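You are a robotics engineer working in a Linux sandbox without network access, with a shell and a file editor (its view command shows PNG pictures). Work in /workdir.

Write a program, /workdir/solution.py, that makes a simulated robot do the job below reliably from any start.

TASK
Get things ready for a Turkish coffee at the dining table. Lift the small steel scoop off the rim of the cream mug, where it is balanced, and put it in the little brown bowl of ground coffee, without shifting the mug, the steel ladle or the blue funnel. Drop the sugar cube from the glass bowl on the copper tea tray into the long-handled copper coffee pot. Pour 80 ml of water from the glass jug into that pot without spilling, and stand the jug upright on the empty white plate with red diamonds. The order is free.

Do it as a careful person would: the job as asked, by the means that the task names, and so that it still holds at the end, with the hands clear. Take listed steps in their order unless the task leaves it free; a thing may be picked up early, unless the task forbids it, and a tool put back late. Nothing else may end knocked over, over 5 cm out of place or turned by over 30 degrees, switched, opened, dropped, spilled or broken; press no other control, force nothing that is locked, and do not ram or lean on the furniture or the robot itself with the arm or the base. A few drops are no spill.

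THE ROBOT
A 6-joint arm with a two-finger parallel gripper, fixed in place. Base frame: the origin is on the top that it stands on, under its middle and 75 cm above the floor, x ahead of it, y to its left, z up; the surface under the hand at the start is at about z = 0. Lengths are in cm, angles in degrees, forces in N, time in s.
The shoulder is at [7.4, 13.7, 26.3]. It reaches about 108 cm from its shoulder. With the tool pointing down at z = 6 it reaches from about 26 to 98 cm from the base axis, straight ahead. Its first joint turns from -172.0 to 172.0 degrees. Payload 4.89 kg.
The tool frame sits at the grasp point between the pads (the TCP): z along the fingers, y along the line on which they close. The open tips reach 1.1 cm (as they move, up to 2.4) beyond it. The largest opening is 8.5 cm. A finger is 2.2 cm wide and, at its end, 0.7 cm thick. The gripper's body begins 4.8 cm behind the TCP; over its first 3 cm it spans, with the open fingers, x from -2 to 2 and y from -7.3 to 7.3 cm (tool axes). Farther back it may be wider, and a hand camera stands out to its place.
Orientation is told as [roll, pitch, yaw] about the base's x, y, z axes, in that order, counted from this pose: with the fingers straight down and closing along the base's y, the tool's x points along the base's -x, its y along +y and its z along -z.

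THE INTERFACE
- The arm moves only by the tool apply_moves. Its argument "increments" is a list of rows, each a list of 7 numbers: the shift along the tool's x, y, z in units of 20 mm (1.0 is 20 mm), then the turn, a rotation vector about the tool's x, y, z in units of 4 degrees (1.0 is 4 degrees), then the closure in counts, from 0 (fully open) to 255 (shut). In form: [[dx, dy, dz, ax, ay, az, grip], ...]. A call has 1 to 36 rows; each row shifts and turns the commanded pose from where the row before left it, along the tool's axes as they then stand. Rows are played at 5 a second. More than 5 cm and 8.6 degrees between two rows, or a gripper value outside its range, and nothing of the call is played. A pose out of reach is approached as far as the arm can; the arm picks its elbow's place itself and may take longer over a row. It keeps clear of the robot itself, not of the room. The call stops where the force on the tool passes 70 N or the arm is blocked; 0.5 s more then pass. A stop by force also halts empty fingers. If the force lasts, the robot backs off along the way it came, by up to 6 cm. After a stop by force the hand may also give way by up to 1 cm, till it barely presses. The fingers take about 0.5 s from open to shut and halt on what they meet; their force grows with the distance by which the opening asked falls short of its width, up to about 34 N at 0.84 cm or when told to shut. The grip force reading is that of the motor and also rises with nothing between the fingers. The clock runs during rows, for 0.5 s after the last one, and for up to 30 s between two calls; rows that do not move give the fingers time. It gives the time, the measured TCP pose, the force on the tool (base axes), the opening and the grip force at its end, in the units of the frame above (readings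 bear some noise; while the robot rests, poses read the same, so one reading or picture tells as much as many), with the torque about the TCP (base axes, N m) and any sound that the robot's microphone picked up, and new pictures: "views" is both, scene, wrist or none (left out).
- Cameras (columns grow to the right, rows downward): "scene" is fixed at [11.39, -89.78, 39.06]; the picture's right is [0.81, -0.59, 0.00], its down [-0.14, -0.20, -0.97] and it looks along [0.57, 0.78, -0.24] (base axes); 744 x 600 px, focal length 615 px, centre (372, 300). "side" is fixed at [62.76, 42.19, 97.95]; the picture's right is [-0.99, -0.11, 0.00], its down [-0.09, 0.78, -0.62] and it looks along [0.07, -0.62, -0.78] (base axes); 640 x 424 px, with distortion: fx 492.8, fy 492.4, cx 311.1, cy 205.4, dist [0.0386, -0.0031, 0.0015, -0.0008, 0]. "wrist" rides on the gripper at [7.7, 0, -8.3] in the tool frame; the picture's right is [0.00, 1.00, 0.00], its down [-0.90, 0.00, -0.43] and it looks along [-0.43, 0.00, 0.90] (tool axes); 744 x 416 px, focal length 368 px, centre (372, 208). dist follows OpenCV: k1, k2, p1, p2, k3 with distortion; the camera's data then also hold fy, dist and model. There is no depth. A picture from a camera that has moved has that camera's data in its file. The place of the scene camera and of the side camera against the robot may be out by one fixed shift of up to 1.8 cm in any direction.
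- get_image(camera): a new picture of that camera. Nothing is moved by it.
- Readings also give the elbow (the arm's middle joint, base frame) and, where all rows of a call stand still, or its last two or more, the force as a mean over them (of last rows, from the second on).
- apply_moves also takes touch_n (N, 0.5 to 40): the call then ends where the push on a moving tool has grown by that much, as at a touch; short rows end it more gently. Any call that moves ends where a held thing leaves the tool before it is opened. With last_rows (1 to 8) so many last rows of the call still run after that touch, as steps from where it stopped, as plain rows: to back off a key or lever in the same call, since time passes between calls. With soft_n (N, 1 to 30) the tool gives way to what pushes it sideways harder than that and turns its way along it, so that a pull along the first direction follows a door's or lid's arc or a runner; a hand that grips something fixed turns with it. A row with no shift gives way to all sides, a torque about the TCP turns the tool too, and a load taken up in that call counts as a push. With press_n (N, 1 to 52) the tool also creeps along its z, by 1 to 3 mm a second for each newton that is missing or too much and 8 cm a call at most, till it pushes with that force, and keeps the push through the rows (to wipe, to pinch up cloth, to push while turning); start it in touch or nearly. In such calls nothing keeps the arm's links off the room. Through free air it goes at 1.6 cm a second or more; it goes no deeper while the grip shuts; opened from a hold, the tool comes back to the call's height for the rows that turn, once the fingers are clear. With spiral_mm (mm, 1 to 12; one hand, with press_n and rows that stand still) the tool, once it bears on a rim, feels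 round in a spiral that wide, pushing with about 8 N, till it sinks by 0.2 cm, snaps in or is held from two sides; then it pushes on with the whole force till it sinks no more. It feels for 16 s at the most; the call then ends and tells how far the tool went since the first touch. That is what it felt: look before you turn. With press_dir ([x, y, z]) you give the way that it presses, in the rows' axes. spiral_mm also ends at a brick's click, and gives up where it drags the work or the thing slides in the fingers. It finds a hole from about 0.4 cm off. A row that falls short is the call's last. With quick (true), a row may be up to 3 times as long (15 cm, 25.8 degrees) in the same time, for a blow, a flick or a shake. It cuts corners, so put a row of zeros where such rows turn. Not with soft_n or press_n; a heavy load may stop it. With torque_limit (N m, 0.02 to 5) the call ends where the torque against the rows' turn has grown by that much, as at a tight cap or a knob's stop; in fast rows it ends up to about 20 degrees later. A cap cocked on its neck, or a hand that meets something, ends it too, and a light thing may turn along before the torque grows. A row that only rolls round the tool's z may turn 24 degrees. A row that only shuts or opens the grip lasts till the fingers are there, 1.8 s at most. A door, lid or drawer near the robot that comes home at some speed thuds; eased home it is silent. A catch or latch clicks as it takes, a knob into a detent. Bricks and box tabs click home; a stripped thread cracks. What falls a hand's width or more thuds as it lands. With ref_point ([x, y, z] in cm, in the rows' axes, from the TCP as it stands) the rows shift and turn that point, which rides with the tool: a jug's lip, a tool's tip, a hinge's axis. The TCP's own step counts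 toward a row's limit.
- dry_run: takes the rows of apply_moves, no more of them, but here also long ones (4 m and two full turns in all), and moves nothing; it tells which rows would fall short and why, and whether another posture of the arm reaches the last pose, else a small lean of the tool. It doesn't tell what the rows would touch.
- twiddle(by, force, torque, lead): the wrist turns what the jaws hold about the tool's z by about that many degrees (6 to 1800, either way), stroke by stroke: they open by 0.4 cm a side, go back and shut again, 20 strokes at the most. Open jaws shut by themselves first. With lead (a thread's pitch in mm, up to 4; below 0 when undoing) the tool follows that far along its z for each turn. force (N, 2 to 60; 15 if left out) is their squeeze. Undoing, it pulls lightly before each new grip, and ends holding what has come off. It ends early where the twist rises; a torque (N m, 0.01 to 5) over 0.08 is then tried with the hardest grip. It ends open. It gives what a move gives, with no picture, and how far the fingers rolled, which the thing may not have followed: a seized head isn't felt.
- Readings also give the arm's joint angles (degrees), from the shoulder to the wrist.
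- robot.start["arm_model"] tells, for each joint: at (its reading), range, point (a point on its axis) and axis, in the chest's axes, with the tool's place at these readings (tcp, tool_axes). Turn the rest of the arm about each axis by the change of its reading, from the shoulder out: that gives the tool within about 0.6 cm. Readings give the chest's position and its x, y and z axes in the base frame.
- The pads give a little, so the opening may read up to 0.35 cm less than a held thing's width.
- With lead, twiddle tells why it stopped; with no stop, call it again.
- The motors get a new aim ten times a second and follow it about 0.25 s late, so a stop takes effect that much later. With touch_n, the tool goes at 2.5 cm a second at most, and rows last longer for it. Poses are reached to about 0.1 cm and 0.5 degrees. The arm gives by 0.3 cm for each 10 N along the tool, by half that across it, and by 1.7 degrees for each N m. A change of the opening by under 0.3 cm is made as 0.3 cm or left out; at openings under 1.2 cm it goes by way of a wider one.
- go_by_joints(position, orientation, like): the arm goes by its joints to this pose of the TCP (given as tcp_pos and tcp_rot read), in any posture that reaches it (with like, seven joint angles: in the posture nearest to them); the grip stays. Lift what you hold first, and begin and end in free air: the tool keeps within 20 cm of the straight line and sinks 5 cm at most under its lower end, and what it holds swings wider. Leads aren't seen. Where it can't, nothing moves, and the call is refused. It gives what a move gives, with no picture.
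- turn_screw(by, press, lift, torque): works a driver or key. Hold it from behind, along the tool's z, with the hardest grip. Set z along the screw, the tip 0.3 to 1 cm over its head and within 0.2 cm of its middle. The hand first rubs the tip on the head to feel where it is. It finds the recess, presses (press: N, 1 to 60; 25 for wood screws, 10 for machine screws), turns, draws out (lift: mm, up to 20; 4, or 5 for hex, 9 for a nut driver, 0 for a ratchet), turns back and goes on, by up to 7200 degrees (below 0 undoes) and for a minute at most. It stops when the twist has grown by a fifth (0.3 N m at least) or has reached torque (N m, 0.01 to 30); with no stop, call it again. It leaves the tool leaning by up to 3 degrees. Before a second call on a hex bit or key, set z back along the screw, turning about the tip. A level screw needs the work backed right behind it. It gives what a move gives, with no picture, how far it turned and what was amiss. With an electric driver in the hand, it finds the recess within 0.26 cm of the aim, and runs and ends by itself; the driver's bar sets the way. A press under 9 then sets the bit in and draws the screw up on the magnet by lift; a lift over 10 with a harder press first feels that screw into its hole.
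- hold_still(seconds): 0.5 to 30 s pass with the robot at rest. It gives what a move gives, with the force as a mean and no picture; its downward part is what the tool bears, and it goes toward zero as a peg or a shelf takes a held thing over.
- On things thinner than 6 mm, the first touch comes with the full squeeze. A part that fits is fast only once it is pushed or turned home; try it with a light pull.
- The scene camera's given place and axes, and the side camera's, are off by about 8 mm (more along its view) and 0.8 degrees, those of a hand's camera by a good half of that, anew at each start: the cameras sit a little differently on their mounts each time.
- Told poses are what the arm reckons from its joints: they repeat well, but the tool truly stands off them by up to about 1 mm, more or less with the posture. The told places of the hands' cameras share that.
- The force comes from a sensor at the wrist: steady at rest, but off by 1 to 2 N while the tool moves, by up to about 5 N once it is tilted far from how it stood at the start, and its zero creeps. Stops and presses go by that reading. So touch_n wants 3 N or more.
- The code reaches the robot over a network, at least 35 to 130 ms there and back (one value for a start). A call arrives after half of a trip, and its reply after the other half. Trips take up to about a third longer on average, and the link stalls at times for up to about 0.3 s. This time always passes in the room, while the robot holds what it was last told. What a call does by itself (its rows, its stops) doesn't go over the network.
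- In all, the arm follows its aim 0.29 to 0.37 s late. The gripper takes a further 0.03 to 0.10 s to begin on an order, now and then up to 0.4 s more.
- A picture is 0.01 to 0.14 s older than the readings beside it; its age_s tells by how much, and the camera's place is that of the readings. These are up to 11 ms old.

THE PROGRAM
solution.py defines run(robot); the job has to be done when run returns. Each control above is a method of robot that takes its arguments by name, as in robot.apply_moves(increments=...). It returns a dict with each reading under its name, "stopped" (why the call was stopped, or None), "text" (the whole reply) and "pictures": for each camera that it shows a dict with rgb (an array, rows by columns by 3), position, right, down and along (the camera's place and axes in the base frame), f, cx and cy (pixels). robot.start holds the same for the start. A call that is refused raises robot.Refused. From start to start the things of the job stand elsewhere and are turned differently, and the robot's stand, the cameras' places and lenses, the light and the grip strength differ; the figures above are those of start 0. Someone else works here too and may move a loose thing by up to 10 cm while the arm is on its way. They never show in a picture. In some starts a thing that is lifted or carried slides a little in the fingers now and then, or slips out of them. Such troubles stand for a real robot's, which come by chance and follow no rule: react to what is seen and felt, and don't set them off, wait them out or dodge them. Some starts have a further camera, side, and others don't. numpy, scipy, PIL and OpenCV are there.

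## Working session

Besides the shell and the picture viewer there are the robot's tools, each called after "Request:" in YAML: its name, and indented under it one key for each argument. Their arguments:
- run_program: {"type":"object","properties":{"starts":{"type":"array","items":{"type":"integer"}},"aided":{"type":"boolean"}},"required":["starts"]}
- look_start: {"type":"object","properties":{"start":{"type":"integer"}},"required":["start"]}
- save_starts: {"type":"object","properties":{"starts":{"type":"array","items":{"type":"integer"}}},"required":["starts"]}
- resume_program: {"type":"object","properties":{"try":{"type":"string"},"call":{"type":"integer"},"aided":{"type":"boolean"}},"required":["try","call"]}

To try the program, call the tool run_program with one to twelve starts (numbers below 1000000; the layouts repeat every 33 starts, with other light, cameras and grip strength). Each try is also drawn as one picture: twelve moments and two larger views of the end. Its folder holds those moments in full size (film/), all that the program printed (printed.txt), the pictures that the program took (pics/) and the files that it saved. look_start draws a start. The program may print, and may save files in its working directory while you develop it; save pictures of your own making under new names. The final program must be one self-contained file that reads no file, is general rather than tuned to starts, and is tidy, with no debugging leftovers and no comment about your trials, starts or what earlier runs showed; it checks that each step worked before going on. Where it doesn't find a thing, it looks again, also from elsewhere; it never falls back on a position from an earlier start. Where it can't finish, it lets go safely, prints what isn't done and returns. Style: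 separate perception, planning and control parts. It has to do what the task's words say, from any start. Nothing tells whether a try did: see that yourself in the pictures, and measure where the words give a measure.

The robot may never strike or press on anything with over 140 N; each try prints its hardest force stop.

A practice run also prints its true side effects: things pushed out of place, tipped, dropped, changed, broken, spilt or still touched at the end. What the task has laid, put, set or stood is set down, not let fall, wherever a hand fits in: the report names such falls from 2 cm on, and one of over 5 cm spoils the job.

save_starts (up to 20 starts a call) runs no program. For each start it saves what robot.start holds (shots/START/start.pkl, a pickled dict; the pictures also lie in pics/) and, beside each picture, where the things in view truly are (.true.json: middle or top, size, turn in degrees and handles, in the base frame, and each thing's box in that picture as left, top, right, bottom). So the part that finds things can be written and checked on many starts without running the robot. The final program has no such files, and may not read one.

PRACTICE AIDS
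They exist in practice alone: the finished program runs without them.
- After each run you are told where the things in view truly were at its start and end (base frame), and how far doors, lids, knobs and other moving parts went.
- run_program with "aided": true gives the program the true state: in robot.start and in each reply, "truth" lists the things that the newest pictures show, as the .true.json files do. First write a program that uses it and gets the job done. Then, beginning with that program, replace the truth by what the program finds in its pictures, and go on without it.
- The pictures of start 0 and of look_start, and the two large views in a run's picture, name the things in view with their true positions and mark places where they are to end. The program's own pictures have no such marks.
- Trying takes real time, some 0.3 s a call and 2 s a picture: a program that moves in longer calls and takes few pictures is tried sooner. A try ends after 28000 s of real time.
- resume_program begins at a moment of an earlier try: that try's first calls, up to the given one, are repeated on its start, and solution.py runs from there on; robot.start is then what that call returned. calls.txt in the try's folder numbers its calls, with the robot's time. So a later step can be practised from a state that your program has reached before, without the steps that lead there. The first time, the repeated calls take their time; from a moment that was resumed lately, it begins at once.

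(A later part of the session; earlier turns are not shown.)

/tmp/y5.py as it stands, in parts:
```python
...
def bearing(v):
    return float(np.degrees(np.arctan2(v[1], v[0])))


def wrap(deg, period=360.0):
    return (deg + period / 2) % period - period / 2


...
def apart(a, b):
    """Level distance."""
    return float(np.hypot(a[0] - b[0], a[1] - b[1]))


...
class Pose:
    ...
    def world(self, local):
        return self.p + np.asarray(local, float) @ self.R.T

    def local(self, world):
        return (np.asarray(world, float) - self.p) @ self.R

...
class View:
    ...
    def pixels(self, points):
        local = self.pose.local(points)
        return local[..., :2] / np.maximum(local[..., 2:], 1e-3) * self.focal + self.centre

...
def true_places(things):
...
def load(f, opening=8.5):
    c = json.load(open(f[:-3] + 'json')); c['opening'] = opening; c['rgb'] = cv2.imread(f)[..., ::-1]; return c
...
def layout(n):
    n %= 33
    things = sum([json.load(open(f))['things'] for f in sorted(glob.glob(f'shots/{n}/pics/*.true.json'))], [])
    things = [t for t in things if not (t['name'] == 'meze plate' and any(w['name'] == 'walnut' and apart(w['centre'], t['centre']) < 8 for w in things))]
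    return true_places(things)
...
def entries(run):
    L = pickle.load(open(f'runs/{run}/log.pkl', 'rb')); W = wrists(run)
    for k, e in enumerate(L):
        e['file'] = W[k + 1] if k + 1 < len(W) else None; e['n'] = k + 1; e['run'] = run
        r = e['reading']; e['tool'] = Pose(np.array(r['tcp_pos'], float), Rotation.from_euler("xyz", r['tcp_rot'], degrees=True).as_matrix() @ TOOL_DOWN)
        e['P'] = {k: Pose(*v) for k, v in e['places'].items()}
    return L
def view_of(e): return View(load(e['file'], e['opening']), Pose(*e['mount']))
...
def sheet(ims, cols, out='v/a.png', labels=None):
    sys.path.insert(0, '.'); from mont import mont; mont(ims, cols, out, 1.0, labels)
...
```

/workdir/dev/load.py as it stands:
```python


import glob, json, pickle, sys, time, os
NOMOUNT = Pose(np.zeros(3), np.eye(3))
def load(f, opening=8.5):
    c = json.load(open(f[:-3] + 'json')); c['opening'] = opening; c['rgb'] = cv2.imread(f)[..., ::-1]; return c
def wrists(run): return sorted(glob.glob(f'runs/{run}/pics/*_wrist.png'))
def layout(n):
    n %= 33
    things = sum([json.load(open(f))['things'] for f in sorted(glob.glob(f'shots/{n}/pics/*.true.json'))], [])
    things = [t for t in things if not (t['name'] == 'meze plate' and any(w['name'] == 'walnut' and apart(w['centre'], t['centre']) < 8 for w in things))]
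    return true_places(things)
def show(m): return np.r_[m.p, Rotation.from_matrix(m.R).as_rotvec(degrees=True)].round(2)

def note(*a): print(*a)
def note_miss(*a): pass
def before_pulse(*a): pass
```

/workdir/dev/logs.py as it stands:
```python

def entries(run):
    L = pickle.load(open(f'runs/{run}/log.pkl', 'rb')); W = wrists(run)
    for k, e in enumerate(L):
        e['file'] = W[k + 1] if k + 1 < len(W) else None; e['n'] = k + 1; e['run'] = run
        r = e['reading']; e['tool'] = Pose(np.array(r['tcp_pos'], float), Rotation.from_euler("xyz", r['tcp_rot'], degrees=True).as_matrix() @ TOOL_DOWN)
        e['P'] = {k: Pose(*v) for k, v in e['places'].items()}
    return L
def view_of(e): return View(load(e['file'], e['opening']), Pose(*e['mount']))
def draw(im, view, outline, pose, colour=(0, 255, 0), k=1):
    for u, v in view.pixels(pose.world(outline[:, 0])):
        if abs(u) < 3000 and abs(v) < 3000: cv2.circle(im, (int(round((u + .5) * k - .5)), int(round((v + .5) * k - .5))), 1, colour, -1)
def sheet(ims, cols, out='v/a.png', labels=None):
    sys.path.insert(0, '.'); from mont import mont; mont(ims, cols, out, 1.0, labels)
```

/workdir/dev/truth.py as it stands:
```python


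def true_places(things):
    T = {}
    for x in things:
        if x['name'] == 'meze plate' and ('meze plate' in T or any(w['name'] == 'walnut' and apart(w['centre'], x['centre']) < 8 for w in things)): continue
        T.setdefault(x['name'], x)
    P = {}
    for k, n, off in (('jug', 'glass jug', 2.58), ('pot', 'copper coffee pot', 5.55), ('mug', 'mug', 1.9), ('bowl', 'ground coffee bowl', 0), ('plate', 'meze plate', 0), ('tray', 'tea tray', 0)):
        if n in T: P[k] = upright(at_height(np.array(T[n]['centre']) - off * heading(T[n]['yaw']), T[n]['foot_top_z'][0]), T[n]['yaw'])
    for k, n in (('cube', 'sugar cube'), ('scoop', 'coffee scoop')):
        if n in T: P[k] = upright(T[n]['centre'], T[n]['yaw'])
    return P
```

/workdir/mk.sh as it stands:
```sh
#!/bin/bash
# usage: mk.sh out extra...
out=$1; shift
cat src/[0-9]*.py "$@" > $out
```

```bash
cd /workdir; cat > /tmp/x5.py <<'EOF'
L = entries('019_start62')
last = {}
for e in L:
    for x in e['truth'] or []:
        if any(k in x['name'] for k in ('mug', 'ladle', 'funnel', 'tray', 'bowl', 'scoop')) and 'centre' in x:
            k = x['name']; v = (tuple(x['centre']), x.get('yaw'))
            if last.get(k) != v: print(e['n'], e['reading']['t'], e['tag'][-30:], k, v, x.get('size'))
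            last[k] = v
names = {x['name'] for e in L for x in e['truth'] or []}; print(names)
EOF
./mk.sh /tmp/y5.py dev/truth.py dev/load.py dev/logs.py /tmp/x5.py && python3 /tmp/y5.py | cut -c1-170; ls runs/019_start62 runs/019_start62/film; tail -25 runs/019_start62/calls.txt | cut -c1-150
```

```text
1 6.5 de/look_round/calibrate/survey ladle ((29.7, -24.0, 4.8), -45.0) [30.9, 8.2, 8.7]
1 6.5 de/look_round/calibrate/survey funnel ((22.6, -32.5, 6.7), -45.0) [13.5, 11.5, 12.5]
1 6.5 de/look_round/calibrate/survey mug ((35.2, -15.0, 5.2), -48.0) [11.6, 7.8, 9.5]
1 6.5 de/look_round/calibrate/survey coffee scoop ((32.9, -12.4, 9.9), 132.0) [13.0, 4.0, 1.7]
1 6.5 de/look_round/calibrate/survey ground coffee bowl ((45.8, -4.0, 1.5), 8.0) [9.0, 8.6, 2.9]
6 25.5 code/look_round/calibrate/look round baking tray ((29.0, -24.7, 1.8), -135.0) [38.0, 38.0, 3.6]
11 65.9 k_round/find/find/inspect/look sugar bowl ((66.8, 29.4, 2.0), -135.0) [10.0, 9.5, 3.2]
11 65.9 k_round/find/find/inspect/look tea tray ((71.4, 24.8, 1.0), -135.0) [29.0, 29.0, 2.0]
54 432.1 run_code/drop_cube/carry/sight sugar bowl ((66.9, 29.5, 2.0), -132.0) [10.0, 9.5, 3.2]
60 478.3 run_code/put_scoop/carry/sight coffee scoop ((42.6, -6.1, 5.7), -151.0) [13.0, 4.0, 1.7]
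61 496.1 _main/_run_code/put_scoop/look ladle ((29.9, -24.2, 4.8), -46.0) [30.9, 8.2, 8.7]
61 496.1 _main/_run_code/put_scoop/look funnel ((22.5, -32.8, 6.7), -46.0) [13.5, 11.5, 12.5]
61 496.1 _main/_run_code/put_scoop/look mug ((35.4, -15.4, 5.2), -49.0) [11.6, 7.8, 9.5]
61 496.1 _main/_run_code/put_scoop/look coffee scoop ((42.5, -6.2, 2.7), -150.0) [13.0, 4.0, 1.7]
61 496.1 _main/_run_code/put_scoop/look round baking tray ((29.0, -25.1, 1.8), -136.0) [38.0, 38.0, 3.6]
{'sugar bowl', 'meze plate', 'copper coffee pot', 'hand coffee mill', 'tea glass', 'coffee scoop', 'coffee mill crank', 'tea spoon', 'tea tray', 'sugar cube', 'round baki
runs/019_start62:
calls.txt
film
film.png
log.pkl
notes.txt
pics
printed.txt
solution.py

runs/019_start62/film:
00_0s.png
01_25s.png
02_66s.png
03_94s.png
04_126s.png
05_164s.png
06_207s.png
07_249s.png
08_299s.png
09_355s.png
10_442s.png
11_522s.png
211 467.8 s apply_moves
212 469.4 s apply_moves
213 470.9 s apply_moves
214 472.3 s apply_moves
215 478.3 s apply_moves
216 478.5 s get_image
217 479.9 s apply_moves
218 481.0 s hold_still
219 482.0 s apply_moves
220 483.0 s apply_moves
221 484.0 s apply_moves
222 485.0 s apply_moves
223 486.0 s apply_moves
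224 488.4 s apply_moves
225 491.2 s apply_moves
226 492.9 s apply_moves
227 496.1 s apply_moves
228 496.2 s get_image
229 499.7 s apply_moves
230 503.8 s apply_moves
231 506.8 s apply_moves
232 508.4 s apply_moves
233 511.8 s apply_moves
234 517.1 s apply_moves
235 522.3 s apply_moves
```

```bash
cd /workdir; cat > /tmp/x5.py <<'EOF'
for n in range(33):
    things = sum([json.load(open(f))['things'] for f in sorted(glob.glob(f'shots/{n}/pics/*.true.json'))], [])
    T = {}
    for t in things: T.setdefault(t['name'], t)
    P = layout(n); b = P['bowl'].p if 'bowl' in P else None
    rel = P['mug'].local(T['round baking tray']['centre'])[:2].round(1) if 'round baking tray' in T and 'mug' in P else None
    near = sorted({(round(apart(t['centre'], b) - max(t['size'][:2]) / 2, 1), t['name']) for t in things if 'size' in t and 'centre' in t and t['name'] not in ('ground coffee bowl', 'ladle', 'mug', 'coffee scoop', 'funnel')})[:3] if b is not None else None
    print(n, rel, near)
print({t['name']: t.get('size') for t in things})
EOF
./mk.sh /tmp/y5.py dev/truth.py dev/load.py dev/logs.py /tmp/x5.py && python3 /tmp/y5.py
```

```text
0 None [(8.8, 'copper coffee pot'), (17.4, 'glass jug'), (30.2, 'meze plate')]
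1 None [(7.8, 'copper coffee pot'), (8.6, 'glass jug'), (33.1, 'sugar cube')]
2 None [(8.7, 'copper coffee pot'), (13.9, 'glass jug'), (21.2, 'tea tray')]
3 None [(4.0, 'copper coffee pot'), (14.8, 'tea glass'), (24.2, 'tea saucer')]
4 None [(14.3, 'copper coffee pot'), (15.3, 'glass jug'), (26.4, 'meze plate')]
5 None [(17.4, 'glass jug'), (18.5, 'copper coffee pot'), (20.8, 'meze plate')]
6 None [(6.7, 'copper coffee pot'), (18.3, 'tea tray'), (20.7, 'glass jug')]
7 None [(16.1, 'meze plate'), (17.4, 'glass jug'), (23.5, 'copper coffee pot')]
8 None [(6.2, 'copper coffee pot'), (13.8, 'glass jug'), (22.4, 'tea glass')]
9 None [(9.6, 'glass jug'), (21.3, 'copper coffee pot'), (21.3, 'meze plate')]
10 None [(14.7, 'copper coffee pot'), (16.0, 'glass jug'), (22.0, 'meze plate')]
11 None [(14.4, 'copper coffee pot'), (18.7, 'glass jug'), (20.5, 'tea tray')]
12 None [(10.5, 'copper coffee pot'), (18.9, 'glass jug'), (27.0, 'meze plate')]
13 None [(13.8, 'copper coffee pot'), (16.2, 'glass jug'), (21.6, 'tea tray')]
14 None [(5.1, 'copper coffee pot'), (13.6, 'tea saucer'), (16.1, 'tea glass')]
15 None [(4.7, 'copper coffee pot'), (20.5, 'glass jug'), (25.9, 'meze plate')]
16 None [(9.4, 'glass jug'), (17.0, 'copper coffee pot'), (22.5, 'tea saucer')]
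17 None [(7.4, 'copper coffee pot'), (22.0, 'glass jug'), (27.0, 'sugar bowl')]
18 None [(14.8, 'copper coffee pot'), (15.3, 'glass jug'), (21.2, 'tea tray')]
19 None [(12.0, 'copper coffee pot'), (18.9, 'tea saucer'), (21.4, 'tea glass')]
20 None [(10.2, 'glass jug'), (10.3, 'copper coffee pot'), (35.0, 'meze plate')]
21 None [(7.3, 'tea tray'), (9.3, 'tea saucer'), (9.6, 'copper coffee pot')]
22 None [(2.5, 'copper coffee pot'), (19.3, 'tea glass'), (28.6, 'tea saucer')]
23 None [(10.6, 'glass jug'), (34.0, 'meze plate'), (35.7, 'copper coffee pot')]
24 None [(13.5, 'glass jug'), (17.9, 'copper coffee pot'), (26.4, 'tea tray')]
25 None [(7.9, 'copper coffee pot'), (15.0, 'tea saucer'), (17.5, 'tea glass')]
26 None [(12.9, 'glass jug'), (14.1, 'copper coffee pot'), (40.5, 'meze plate')]
27 [ 1.1 11. ] [(14.6, 'glass jug'), (16.2, 'round baking tray'), (21.0, 'copper coffee pot')]
28 None [(7.5, 'copper coffee pot'), (12.6, 'glass jug'), (12.7, 'tea tray')]
29 None [(9.6, 'copper coffee pot'), (12.1, 'glass jug'), (39.7, 'sugar cube')]
30 None [(9.7, 'copper coffee pot'), (14.1, 'glass jug'), (20.0, 'tea saucer')]
31 None [(6.3, 'copper coffee pot'), (21.5, 'glass jug'), (36.6, 'sugar cube')]
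32 None [(9.9, 'copper coffee pot'), (13.1, 'glass jug'), (25.0, 'tea tray')]
{'ladle': [30.9, 8.2, 8.7], 'funnel': [13.5, 11.5, 12.5], 'mug': [11.6, 7.8, 9.5], 'coffee scoop': [13.0, 4.0, 1.7], 'ground coffee bowl': [9.0, 8.6, 2.9], 'sugar cube': [1.6, 1.6, 1.1], 'copper coffee pot': [19.3, 8.2, 10.5], 'glass jug': [16.2, 10.5, 17.0], 'meze plate': [17.0, 17.0, 2.5], 'coffee mill crank': None, 'tea glass': [5.5, 5.5, 8.4], 'sugar bowl': [10.0, 9.5, 3.2], 'tea tray': [29.0, 29.0, 2.0], 'tea spoon': [9.8, 1.7, 0.4], 'tea saucer': [10.4, 10.4, 2.2]}
```

View /workdir/runs/019_start62/film/10_442s.png

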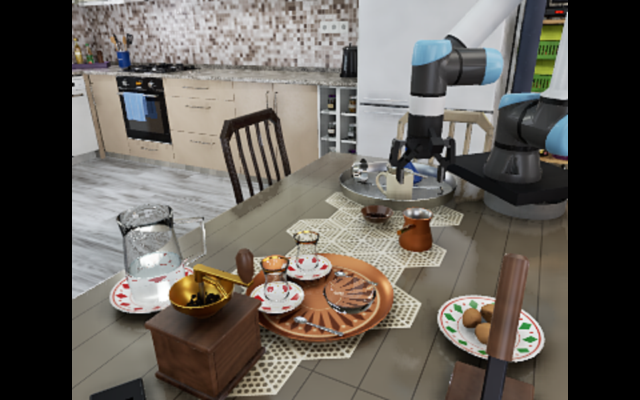

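```bash
cd /workdir; cat > /tmp/x5.py <<'EOF'
seen = {}
for d in sorted(glob.glob('runs/*/log.pkl')):
    s = int(d.split('start')[1].split('/')[0])
    if s in seen: continue
    try: L = pickle.load(open(d, 'rb'))
    except Exception: continue
    things = [x for e in L if isinstance(e, dict) for x in e.get('truth') or []]
    T = {}
    for t in things: T.setdefault(t['name'], t)
    if 'round baking tray' not in T or 'mug' not in T or 'ground coffee bowl' not in T: continue
    P = true_places(things); c = np.array(T['round baking tray']['centre']); b = P['bowl'].p
    seen[s] = 1
    print(s, s % 33, 'tray', c[:2], 'in mug', P['mug'].local(c)[:2].round(1), 'rim gap', round(apart(c, b) - 19, 1), 'angle', round(wrap(bearing(c - b) - bearing(P['mug'].p - b))), 'mug dist', round(apart(P['mug'].p, b), 1), 'funnel', P['mug'].local(T['funnel']['centre'])[:2].round(0) if 'funnel' in T else None)
EOF
./mk.sh /tmp/y5.py dev/truth.py dev/load.py dev/logs.py /tmp/x5.py && python3 /tmp/y5.py; cat dev/fake.py
```

```text
0 0 tray [112. -27.] in mug [ 1.1 11. ] rim gap 11.7 angle -4 mug dist 19.8 funnel [ 0. 21.]
13 13 tray [112. -27.] in mug [ 1.1 11. ] rim gap 11.8 angle 2 mug dist 19.8 funnel [ 0. 21.]
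16 16 tray [112. -27.] in mug [ 6.5 10.7] rim gap 15.0 angle -6 mug dist 21.7 funnel [ 6. 21.]
2 2 tray [112. -27.] in mug [ 1.1 11. ] rim gap 10.5 angle -5 mug dist 18.7 funnel [ 0. 21.]
27 27 tray [ 21.9 -31.8] in mug [ 1.1 11. ] rim gap 16.2 angle 7 mug dist 24.9 funnel [ 0. 21.]
29 29 tray [ 29.  -24.7] in mug [  5.  -11.1] rim gap 7.7 angle 12 mug dist 15.3 funnel [  6. -21.]
3 3 tray [112. -27.] in mug [ 1.1 11. ] rim gap 22.9 angle -3 mug dist 31.0 funnel [ 0. 21.]
4 4 tray [112. -27.] in mug [ 1.1 11. ] rim gap 18.3 angle 3 mug dist 26.3 funnel [ 0. 21.]
10 10 tray [112. -27.] in mug [ 1.1 11. ] rim gap 17.8 angle 3 mug dist 25.8 funnel [ 0. 21.]
11 11 tray [112. -27.] in mug [ 2.4 11.9] rim gap 13.6 angle 7 mug dist 20.8 funnel [ 3. 22.]
12 12 tray [112. -27.] in mug [ 1.1 11. ] rim gap 11.7 angle -2 mug dist 19.7 funnel [ 0. 21.]
14 14 tray [112. -27.] in mug [ 4.2 13.3] rim gap 21.3 angle -11 mug dist 28.1 funnel [ 2. 23.]
38 5 tray [112. -27.] in mug [  0.9 -12.2] rim gap 14.0 angle 11 mug dist 21.9 funnel [  3. -22.]
40 7 tray [112. -27.] in mug [ 1.1 11. ] rim gap 31.6 angle 4 mug dist 39.9 funnel [ 0. 21.]
46 13 tray [112. -27.] in mug [ 1.1 11. ] rim gap 11.8 angle 2 mug dist 19.8 funnel [ 0. 21.]
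56 23 tray [ 21.9 -31.8] in mug [ 3.4 13.4] rim gap 19.1 angle 14 mug dist 26.6 funnel [ 2. 23.]
6 6 tray [112. -27.] in mug [ 1.1 11. ] rim gap 13.4 angle -5 mug dist 21.6 funnel [ 0. 21.]
60 27 tray [ 21.9 -31.8] in mug [ 1.1 11. ] rim gap 16.2 angle 7 mug dist 24.8 funnel [ 0. 21.]
62 29 tray [ 29.  -24.7] in mug [  5.  -11.1] rim gap 7.7 angle 12 mug dist 15.3 funnel [  6. -21.]
8 8 tray [112. -27.] in mug [ 1.1 11. ] rim gap 15.0 angle -4 mug dist 23.1 funnel [ 0. 21.]
15 15 tray [112. -27.] in mug [ 1.1 11. ] rim gap 19.7 angle -3 mug dist 27.9 funnel [ 0. 21.]
17 17 tray [112. -27.] in mug [ 1.1 11. ] rim gap 16.2 angle -2 mug dist 24.2 funnel [ 0. 21.]
18 18 tray [112. -27.] in mug [ 1.1 11. ] rim gap 12.9 angle 3 mug dist 20.9 funnel [ 0. 21.]
19 19 tray [112. -27.] in mug [ 1.1 11. ] rim gap 16.6 angle 1 mug dist 24.5 funnel [ 0. 21.]
20 20 tray [112. -27.] in mug [ 1.1 11. ] rim gap 10.2 angle -3 mug dist 18.2 funnel [ 0. 21.]
21 21 tray [112. -27.] in mug [ 1.1 11. ] rim gap 25.7 angle -1 mug dist 33.6 funnel [ 0. 21.]

class FakeRobot:
    class Refused(Exception): pass
    def __init__(self, s):
        self.start = pickle.load(open(f'shots/{s}/start.pkl', 'rb')); self.kin = Kinematics(self.start); self.t = 0; self.bad = []
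        self.pose = Pose(np.array(self.start['tcp_pos']), Rotation.from_euler("xyz", self.start['tcp_rot'], degrees=True).as_matrix() @ TOOL_DOWN); self.w = 8.5; self.marks = []
    def reply(self, stop=None):
        return dict(stopped=stop, tcp_pos=self.pose.p, tcp_rot=Rotation.from_matrix(self.pose.R @ TOOL_DOWN.T).as_euler('xyz', degrees=True), gripper_width=self.w, contact_force=[0, 0, 9], t=self.t, **{'mean force': [0, 0, 0]})
    def apply_moves(self, increments, views, touch_n=None):
        assert len(increments) <= 36
        for r in increments:
            r = np.array(r); assert np.linalg.norm(r[:3]) <= 2.5 and np.linalg.norm(r[3:6]) <= 2.15, r
            self.pose = self.pose.then(Pose(r[:3] * 2, Rotation.from_rotvec(r[3:6] * 4, degrees=True).as_matrix()))
            q = self.kin.joints(self.pose, False)
            if q is None or np.linalg.norm(self.kin.pose(q).p - self.pose.p) > 0.05 or self.kin.gap_to_self(q, J[0].planner.load) < 0: self.bad.append((self.pose.p.round(), J[0].hold and J[0].hold.name))
        self.t += 0.2 * len(increments) + 0.6
        o = np.interp(r[6], [0, 130, 150, 255], [8.5, 4.16, 3.47, 0]); self.w = {0: 0.5, 1.2: 1.6}.get(round(o, 1), o)
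        return self.reply('touch' if touch_n and self.pose.p[2] < 4.5 else None) if not (touch_n and self.pose.p[2] < 4.5) else self.touch()
    def touch(self): self.pose = Pose(at_height(self.pose.p, 3.4), self.pose.R); return self.reply('touch')
    def hold_still(self, seconds): self.t += 1; return self.reply()
class FakeView:
    def __init__(self, tool): self.pose = tool.then(CAMERA_IN_TOOL)
def fake_water(view, pot, earlier, pot_earlier):
    c = view.pose.local(pot.world(circle(3.6, 8.3)[:, 0])); u = c[:, :2] / c[:, 2:] * 368
    j = view.pose.local(J[0].arm.pose.world(J[0].planner.load[:, :3])); j = j[:, :2] / np.maximum(j[:, 2:], .5) * 368; hull = cv2.convexHull(j[:126].astype(np.float32))
    J[0].info.append(f"px {(np.array([372, 208]) - np.abs(u)).min():.0f}/{min(-cv2.pointPolygonTest(hull, tuple(map(float, x)), True) for x in u):.0f} d{np.linalg.norm(view.pose.p - earlier.pose.p):.1f}")
    return J[0].water + (50 if J[0].water == 0 else 30)
J = []
def fake_run(s, shift={}):
    T = layout(s); T0 = {'tray': upright([71.4, 24.7, 0]), 'cube': upright([66.8, 30.5, 0])} if s % 33 == 29 else {'tray': upright([64, 17, 0]), 'cube': upright([59.5, 23, 0])} if s % 33 in (23, 27) else layout(13)
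    for k in ('tray', 'cube'): T.setdefault(k, T0.get(k))
    T['scoop'] = upright(T['mug'].p, T['scoop'].yaw).then(SCOOP_ON_MUG); T['cube'] = upright(at_height(T['cube'].p, 2), T['cube'].yaw)
    T['mill'] = upright([91, 34, 0] if s % 33 == 29 else [84, 29, 0] if s % 33 in (23, 27) else [23.5, -25, 0])
    for k, d in shift.items(): T[k] = T[k].shifted(np.r_[d, 0])
    r = FakeRobot(s); g = globals(); r.kin.gap_to_self = lambda q, load: J[0].planner.gap_to_self(q, load)
    Scout.view = lambda self: FakeView(self.arm.pose); Scout.candidates = lambda self, name: [T[{'scoop': 'mug', 'cube': 'tray'}.get(name, name)].p]
    g['calibrate_mount'] = lambda v: NOMOUNT; g['locate'] = lambda name, *a: T[name]; g['confirm'] = lambda name, v, p: p
    g['jug_level'] = lambda *a: 6.8; g['jug_slide'] = lambda *a: (0.4, 0.5); g['past_jug'] = lambda v, j: v; g['note'] = lambda *a: None
    g['pot_water'] = fake_water; g['pot_floor_change'] = lambda *a: 1; g['scoop_in_bowl'] = lambda *a: True
    J[:] = [Job(r)]; job = J[0]; at = job.attempt; info = job.info = []
    def attempt(step):
        t0 = time.process_time(); x = at(step); info.append(f'{r.t:.0f}({time.process_time() - t0:.0f})')
        if step == job.pour_water and job.hold: info.append(f'pitch {np.degrees(np.arcsin(job.hold.gripped.R[1, 2])):.0f} h {job.hold.handle}')
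        return x
    job.attempt = attempt; print(s, end=' '); job.run(); print('     ', *info, 'BAD' * bool(r.bad), r.bad[:2])
```

```bash
cd /workdir; cat > /tmp/x5.py <<'EOF'
import re
for d in sorted(glob.glob('runs/01[6-9]*/log.pkl')):
    run = d.split('/')[1]
    try: L = entries(run)
    except Exception as e: continue
    t = open(f'runs/{run}/notes.txt').read()
    out = []
    for e in L:
        if e['hold'] and e['hold'][0] != 'jug':
            x = [x for x in e['truth'] or [] if x['name'] in ('coffee scoop', 'sugar cube') and e['hold'][0] in x['name']]
            if x: out.append((e['hold'][0], Pose(e['hold'][1], e['hold'][2]).world(e['tool'].local(x[0]['centre'])).round(1).tolist(), round(e['opening'], 2)))
    jug = [round(e['tool'].local(x['centre'])[2], 1) for e in L if e['hold'] and e['hold'][0] == 'jug' for x in e['truth'] or [] if x['name'] == 'glass jug' and x['tilt'] < 15]
    print(run, 'jug', jug[:1], round(np.ptp(jug), 1) if jug else None, t.count('TROUBLE'), out, re.findall(r'rests .*', t))
EOF
./mk.sh /tmp/y5.py dev/truth.py dev/load.py dev/logs.py /tmp/x5.py && python3 /tmp/y5.py | cut -c1-200
```

```text
017_start13 jug [np.float64(3.9)] 1.8 6 [('cube', [-0.1, 0.1, -0.6], 1.6), ('scoop', [0.2, 0.2, -0.6], 1.05), ('scoop', [0.2, 0.2, -0.7], 1.05), ('scoop', [0.2, 0.1, -0.6], 1.01)] ['rests True [ 0.08 
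017_start16 jug [np.float64(4.3)] 3.9 2 [('cube', [0.1, 0.2, -0.4], 1.6), ('scoop', [0.1, 0.1, -0.7], 1.02), ('scoop', [0.1, 0.1, -0.7], 1.02), ('scoop', [0.1, 0.1, -0.7], 1.02)] ['rests True [ 0.04 -
017_start2 jug [np.float64(4.1)] 1.8 0 [('cube', [0.0, -0.1, -0.6], 1.6), ('scoop', [0.4, 0.1, -0.9], 1.04), ('scoop', [0.3, 0.1, -1.0], 1.04), ('scoop', [0.4, 0.1, -1.0], 1.04)] ['rests True [ 0.06 -
017_start27 jug [np.float64(4.1)] 0.2 3 [('cube', [0.0, 0.2, -0.5], 1.61), ('scoop', [-0.1, 0.0, -0.8], 0.99), ('scoop', [-0.1, 0.0, -0.9], 0.99), ('scoop', [-0.0, 0.0, -0.9], 0.99)] ['rests True [ 0.
017_start29 jug [np.float64(4.7)] 1.4 12 [('cube', [0.0, 0.2, -0.7], 1.6)] []
017_start3 jug [np.float64(4.2)] 1.2 0 [('cube', [-0.1, -0.0, -0.6], 1.59), ('scoop', [0.4, 0.1, -1.0], 1.05), ('scoop', [0.5, 0.1, -1.0], 1.05), ('scoop', [0.5, 0.1, -1.0], 1.05)] ['rests True [-0.06
017_start4 jug [np.float64(4.3)] 0.0 0 [('cube', [-0.1, -0.2, -0.4], 1.58), ('scoop', [-0.1, 0.3, -0.7], 1.04), ('scoop', [-0.0, 0.3, -0.6], 1.04), ('scoop', [-0.1, 0.2, -0.6], 1.04)] ['rests True [-0
017_start7 jug [] None 0 [] []
018_start10 jug [np.float64(4.3)] 5.0 5 [('cube', [-0.1, 0.0, -0.7], 1.6), ('scoop', [0.1, 0.2, -0.9], 1.04)] ['rests [-0.04  0.   -0.35]']
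018_start11 jug [np.float64(4.8)] 0.8 0 [('cube', [-0.0, 0.0, -0.6], 1.61), ('scoop', [0.0, 0.1, -0.8], 1.01)] ['rests [-0.05 -0.02 -0.26]']
018_start12 jug [np.float64(4.3)] 0.0 0 [] []
018_start14 jug [np.float64(4.2)] 0.3 5 [('cube', [-0.0, 0.0, -0.6], 1.6), ('scoop', [0.3, 0.1, -0.7], 1.04)] ['rests [ 0.02 -0.02 -0.54]']
018_start38 jug [np.float64(9.2)] 6.2 5 [('cube', [-0.0, 0.1, -0.5], 1.6), ('scoop', [0.1, -0.4, -0.6], 1.04)] ['rests [ 0.06 -0.   -0.56]']
018_start40 jug [np.float64(15.8)] 11.3 1 [] []
018_start46 jug [np.float64(4.3)] 0.3 5 [('cube', [-0.2, -0.1, -0.6], 1.6), ('scoop', [0.4, 0.1, -0.8], 1.03)] ['rests [ 0.01 -0.04 -0.36]']
018_start56 jug [np.float64(4.2)] 0.3 5 [('cube', [-0.0, 0.2, -0.5], 1.6), ('scoop', [0.1, 0.1, -0.7], 1.01)] ['rests [ 0.    0.04 -0.49]']
018_start6 jug [np.float64(4.2)] 0.2 5 [('cube', [-0.1, -0.1, -0.4], 1.61), ('scoop', [0.1, 0.1, -0.8], 1.03)] ['rests [ 0.02 -0.08 -0.34]']
018_start60 jug [np.float64(4.2)] 0.2 5 [('cube', [-0.0, 0.3, -0.5], 1.6), ('scoop', [0.1, 0.0, -0.8], 1.0)] ['rests [ 0.04 -0.   -0.58]']
018_start62 jug [np.float64(3.6)] 0.1 0 [] []
018_start8 jug [np.float64(4.2)] 1.7 5 [('cube', [-0.4, -0.1, -0.7], 1.61), ('scoop', [0.2, 0.2, -0.9], 1.03)] ['rests [-0.04 -0.03 -0.26]']
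019_start10 jug [np.float64(4.2)] 1.5 0 [('cube', [-0.2, -0.1, -0.8], 1.6), ('scoop', [0.0, 0.1, -0.8], 1.04)] ['rests [-0.06 -0.06 -0.13]']
019_start15 jug [np.float64(4.2)] 0.1 0 [('cube', [-0.2, -0.0, -0.5], 1.61), ('scoop', [0.2, 0.1, -0.9], 1.05)] ['rests [-0.04 -0.05 -0.35]']
019_start17 jug [np.float64(5.0)] 0.9 0 [('cube', [-0.1, -0.1, -0.6], 1.6), ('scoop', [-0.0, 0.1, -0.9], 1.04)] ['rests [-0.02 -0.02 -0.05]']
019_start18 jug [np.float64(4.2)] 0.1 0 [('cube', [0.1, -0.0, -0.5], 1.59), ('scoop', [0.1, 0.2, -0.8], 1.05)] ['rests [ 0.01 -0.01 -0.27]']
019_start19 jug [np.float64(4.3)] 0.0 0 [('cube', [0.0, -0.0, -0.6], 1.6), ('scoop', [0.3, 0.2, -0.8], 1.05)] ['rests [-0.04  0.02 -0.78]']
019_start20 jug [np.float64(4.2)] 0.1 0 [('cube', [0.1, -0.2, -0.6], 1.6), ('scoop', [0.1, 0.2, -0.7], 1.05)] ['rests [ 0.02 -0.06 -0.55]']
019_start21 jug [np.float64(4.2)] 0.0 0 [('cube', [-0.1, -0.0, -0.5], 1.59), ('scoop', [0.3, 0.2, -0.9], 1.04)] ['rests [ 0.01  0.01 -0.55]']
019_start38 jug [np.float64(4.8)] 0.2 0 [('cube', [0.1, 0.0, -0.8], 1.6), ('scoop', [0.1, -0.2, -0.7], 1.04)] ['rests [-0.08 -0.07 -0.32]']
019_start40 jug [np.float64(4.9)] 0.4 0 [('cube', [-0.0, 0.0, -0.6], 1.6), ('scoop', [0.2, 0.0, -0.9], 1.0)] ['rests [-0.05 -0.01 -0.36]']
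019_start56 jug [np.float64(4.2)] 0.0 0 [('cube', [-0.0, 0.1, -0.5], 1.6), ('scoop', [0.0, 0.0, -0.7], 1.01)] ['rests [-0.02  0.01 -0.56]']
019_start62 jug [np.float64(3.8)] 5.8 3 [('cube', [-0.0, 0.2, -0.7], 1.6), ('scoop', [0.0, 0.1, -0.6], 1.0)] ['rests [ 0.02 -0.03 -0.26]']
019_start8 jug [np.float64(5.4)] 2.0 2 [('cube', [-0.3, -0.1, -0.8], 1.61), ('scoop', [0.2, 0.1, -0.8], 1.03)] ['rests [ 0.05  0.   -0.8 ]']
```

```bash
cd /workdir; grep -H MOVED runs/*/notes.txt | cut -c1-170 | head -40; ls runs | wc -l
```

```text
runs/017_start13/notes.txt:503 MOVED glass jug ([20.8, 16.3, 21.7], 489.5) -> [55.8, 11.3, 8.5] tcp [31.79, -10.38, 23.48]
runs/017_start13/notes.txt:605 MOVED glass jug ([21.7, 16.2, 23.1], 563.0) -> [55.6, 11.4, 8.5] tcp [31.86, -10.5, 23.3]
runs/017_start13/notes.txt:684 MOVED glass jug ([21.6, 16.1, 23.5], 641.2) -> [55.4, 11.5, 8.5] tcp [31.86, -10.42, 23.2]
runs/017_start13/notes.txt:766 MOVED glass jug ([21.6, 16.1, 23.5], 720.6) -> [54.9, 11.6, 8.5] tcp [72.8, -42.72, 19.67]
runs/017_start16/notes.txt:219 MOVED glass jug ([37.3, 2.5, 9.5], 194.5) -> [75.8, 0.7, 8.5] tcp [38.64, 3.24, 22.51]
runs/017_start16/notes.txt:303 MOVED glass jug ([13.8, 18.7, 21.0], 257.1) -> [75.7, 0.7, 8.5] tcp [39.74, 2.79, 23.29]
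runs/017_start27/notes.txt:184 MOVED glass jug ([40.0, -9.0, 21.5], 144.3) -> [74.0, -29.8, 8.5] tcp [74.45, -23.89, 28.54]
runs/017_start27/notes.txt:290 MOVED glass jug ([42.8, -6.1, 21.6], 245.1) -> [74.1, -30.2, 8.5] tcp [71.93, -30.37, 28.53]
runs/017_start27/notes.txt:383 MOVED glass jug ([39.9, -9.1, 21.6], 344.3) -> [74.0, -30.3, 8.5] tcp [74.46, -24.23, 28.52]
runs/018_start10/notes.txt:722 MOVED sugar cube ([77.0, -42.9, 14.7], 710.2) -> [76.9, -42.1, 1.0] tcp [73.2, -45.07, 20.66]
runs/018_start38/notes.txt:162 MOVED ground coffee bowl ([80.7, -16.4, 1.5], 147.3) -> [80.1, -13.2, 1.5] tcp [79.53, -34.07, 22.74]
runs/018_start38/notes.txt:162 MOVED copper coffee pot ([71.5, -43.0, 5.3], 147.3) -> [79.6, -20.0, 5.3] tcp [79.53, -34.07, 22.74]
runs/018_start38/notes.txt:180 MOVED glass jug ([85.7, 8.5, 9.4], 168.1) -> [86.6, 9.0, 8.5] tcp [84.48, 4.04, 28.49]
runs/018_start6/notes.txt:668 MOVED glass jug ([57.9, -2.3, 17.2], 650.3) -> [58.1, -3.1, 9.7] tcp [54.96, -4.98, 28.51]
runs/019_start19/notes.txt:246 MOVED sugar cube ([77.0, -43.1, 14.7], 234.3) -> [77.5, -42.1, 1.0] tcp [74.64, -47.01, 20.59]
runs/019_start20/notes.txt:74 MOVED meze plate ([47.9, -0.5, 1.3], 74.2) -> [50.0, -63.0, 1.3] tcp [72.64, -44.16, 20.54]
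runs/019_start20/notes.txt:77 MOVED meze plate ([50.0, -63.0, 1.3], 74.2) -> [47.9, -0.5, 1.3] tcp [77.12, -40.45, 23.03]
runs/019_start20/notes.txt:208 MOVED meze plate ([47.9, -0.5, 1.3], 208.4) -> [50.0, -63.0, 1.3] tcp [74.75, -39.21, 20.51]
runs/019_start20/notes.txt:211 MOVED meze plate ([50.0, -63.0, 1.3], 208.4) -> [47.9, -0.5, 1.3] tcp [77.72, -34.09, 20.6]
runs/019_start20/notes.txt:240 MOVED meze plate ([47.9, -0.5, 1.3], 240.5) -> [50.0, -63.0, 1.3] tcp [77.0, -42.78, 17.29]
runs/019_start20/notes.txt:252 MOVED meze plate ([50.0, -63.0, 1.3], 240.5) -> [47.9, -0.5, 1.3] tcp [78.2, -38.53, 20.62]
runs/019_start20/notes.txt:252 MOVED meze plate ([47.9, -0.5, 1.3], 252.2) -> [50.0, -63.0, 1.3] tcp [78.2, -38.53, 20.62]
runs/019_start20/notes.txt:255 MOVED meze plate ([50.0, -63.0, 1.3], 252.2) -> [47.9, -0.5, 1.3] tcp [82.94, -22.43, 17.54]
runs/019_start40/notes.txt:262 MOVED sugar cube ([77.0, -43.0, 14.9], 249.8) -> [77.2, -42.2, 1.0] tcp [72.45, -42.97, 20.56]
runs/019_start62/notes.txt:228 MOVED glass jug ([63.5, -14.7, 15.5], 206.6) -> [63.4, -13.9, 8.5] tcp [60.67, -13.45, 28.54]
runs/019_start62/notes.txt:276 MOVED glass jug ([63.5, -14.2, 15.5], 253.3) -> [63.4, -13.4, 8.5] tcp [60.97, -13.28, 28.51]
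runs/019_start8/notes.txt:159 MOVED glass jug ([76.7, -5.8, 15.3], 139.0) -> [75.8, -6.1, 8.5] tcp [74.75, -10.29, 28.54]
55
```

```bash
cd /workdir; cat > /tmp/x5.py <<'EOF'
ims = []
for s in (8, 15, 17, 18, 56, 62):
    L = entries(f'019_start{s}'); e = [e for e in L if 'put_scoop/look' in e['tag']][-1]
    v = view_of(e); T = {x['name']: x for x in e['truth']}; b = T['ground coffee bowl']; sc = T['coffee scoop']
    print(s, b['centre'], b['yaw'], sc['centre'], sc['yaw'], sc['tilt'], sc.get('foot_top_z'), 'apart', round(apart(b['centre'], sc['centre']), 2))
    u = v.pixels(np.array(sc['centre'])).astype(int); im = cv2.copyMakeBorder(cv2.imread(e['file']), 200, 200, 200, 200, 0)
    ims.append(cv2.resize(im[u[1] + 200 - 130:u[1] + 200 + 130, u[0] + 200 - 130:u[0] + 200 + 130], None, fx=1.3, fy=1.3))
sheet(ims, 3); print(T['ground coffee bowl'], T['coffee scoop'])
EOF
./mk.sh /tmp/y5.py dev/truth.py dev/load.py dev/logs.py /tmp/x5.py && python3 /tmp/y5.py | cut -c1-700; python3 -c "
import json; d=json.load(open('/workdir/shots/0/pics/000_scene.true.json')); print({k:v for k,v in d.items() if k!='things'})"; ls start0/pics
```

```text
8 [78.0, -28.5, 1.5] -8.0 [76.1, -25.5, 2.5] 116.0 6 [1.0, 4.1] apart 3.55
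15 [73.3, -28.8, 1.5] -109.0 [76.4, -26.8, 2.5] 25.0 6 [1.0, 4.0] apart 3.69
17 [76.8, -26.8, 1.5] -87.0 [74.7, -23.8, 2.5] 117.0 5 [1.1, 4.0] apart 3.66
18 [80.8, -20.4, 1.5] 51.0 [78.6, -17.6, 2.5] 115.0 5 [1.0, 4.0] apart 3.56
56 [60.0, -32.1, 1.5] 69.0 [63.5, -32.2, 2.5] 0.0 7 [0.9, 4.1] apart 3.5
62 [45.8, -4.0, 1.5] 8.0 [42.5, -6.2, 2.7] -150.0 6 [1.1, 4.2] apart 3.97
{'name': 'ground coffee bowl', 'centre': [45.8, -4.0, 1.5], 'size': [9.0, 8.6, 2.9], 'yaw': 8.0, 'tilt': 0, 'foot_top_z': [0.0, 2.9]} {'name': 'coffee scoop', 'centre': [42.5, -6.2, 2.7], 'size': [13.0, 4.0, 1.7], 'yaw': -150.0, 'tilt': 6, 'foot_top_z': [1.1, 4.2], 'handles': [[39.5, -7.9, 3.5]]}
{'time_s': 0.0}
000_scene.json
000_scene.png
000_side.json
000_side.png
000_wrist.json
000_wrist.png
```

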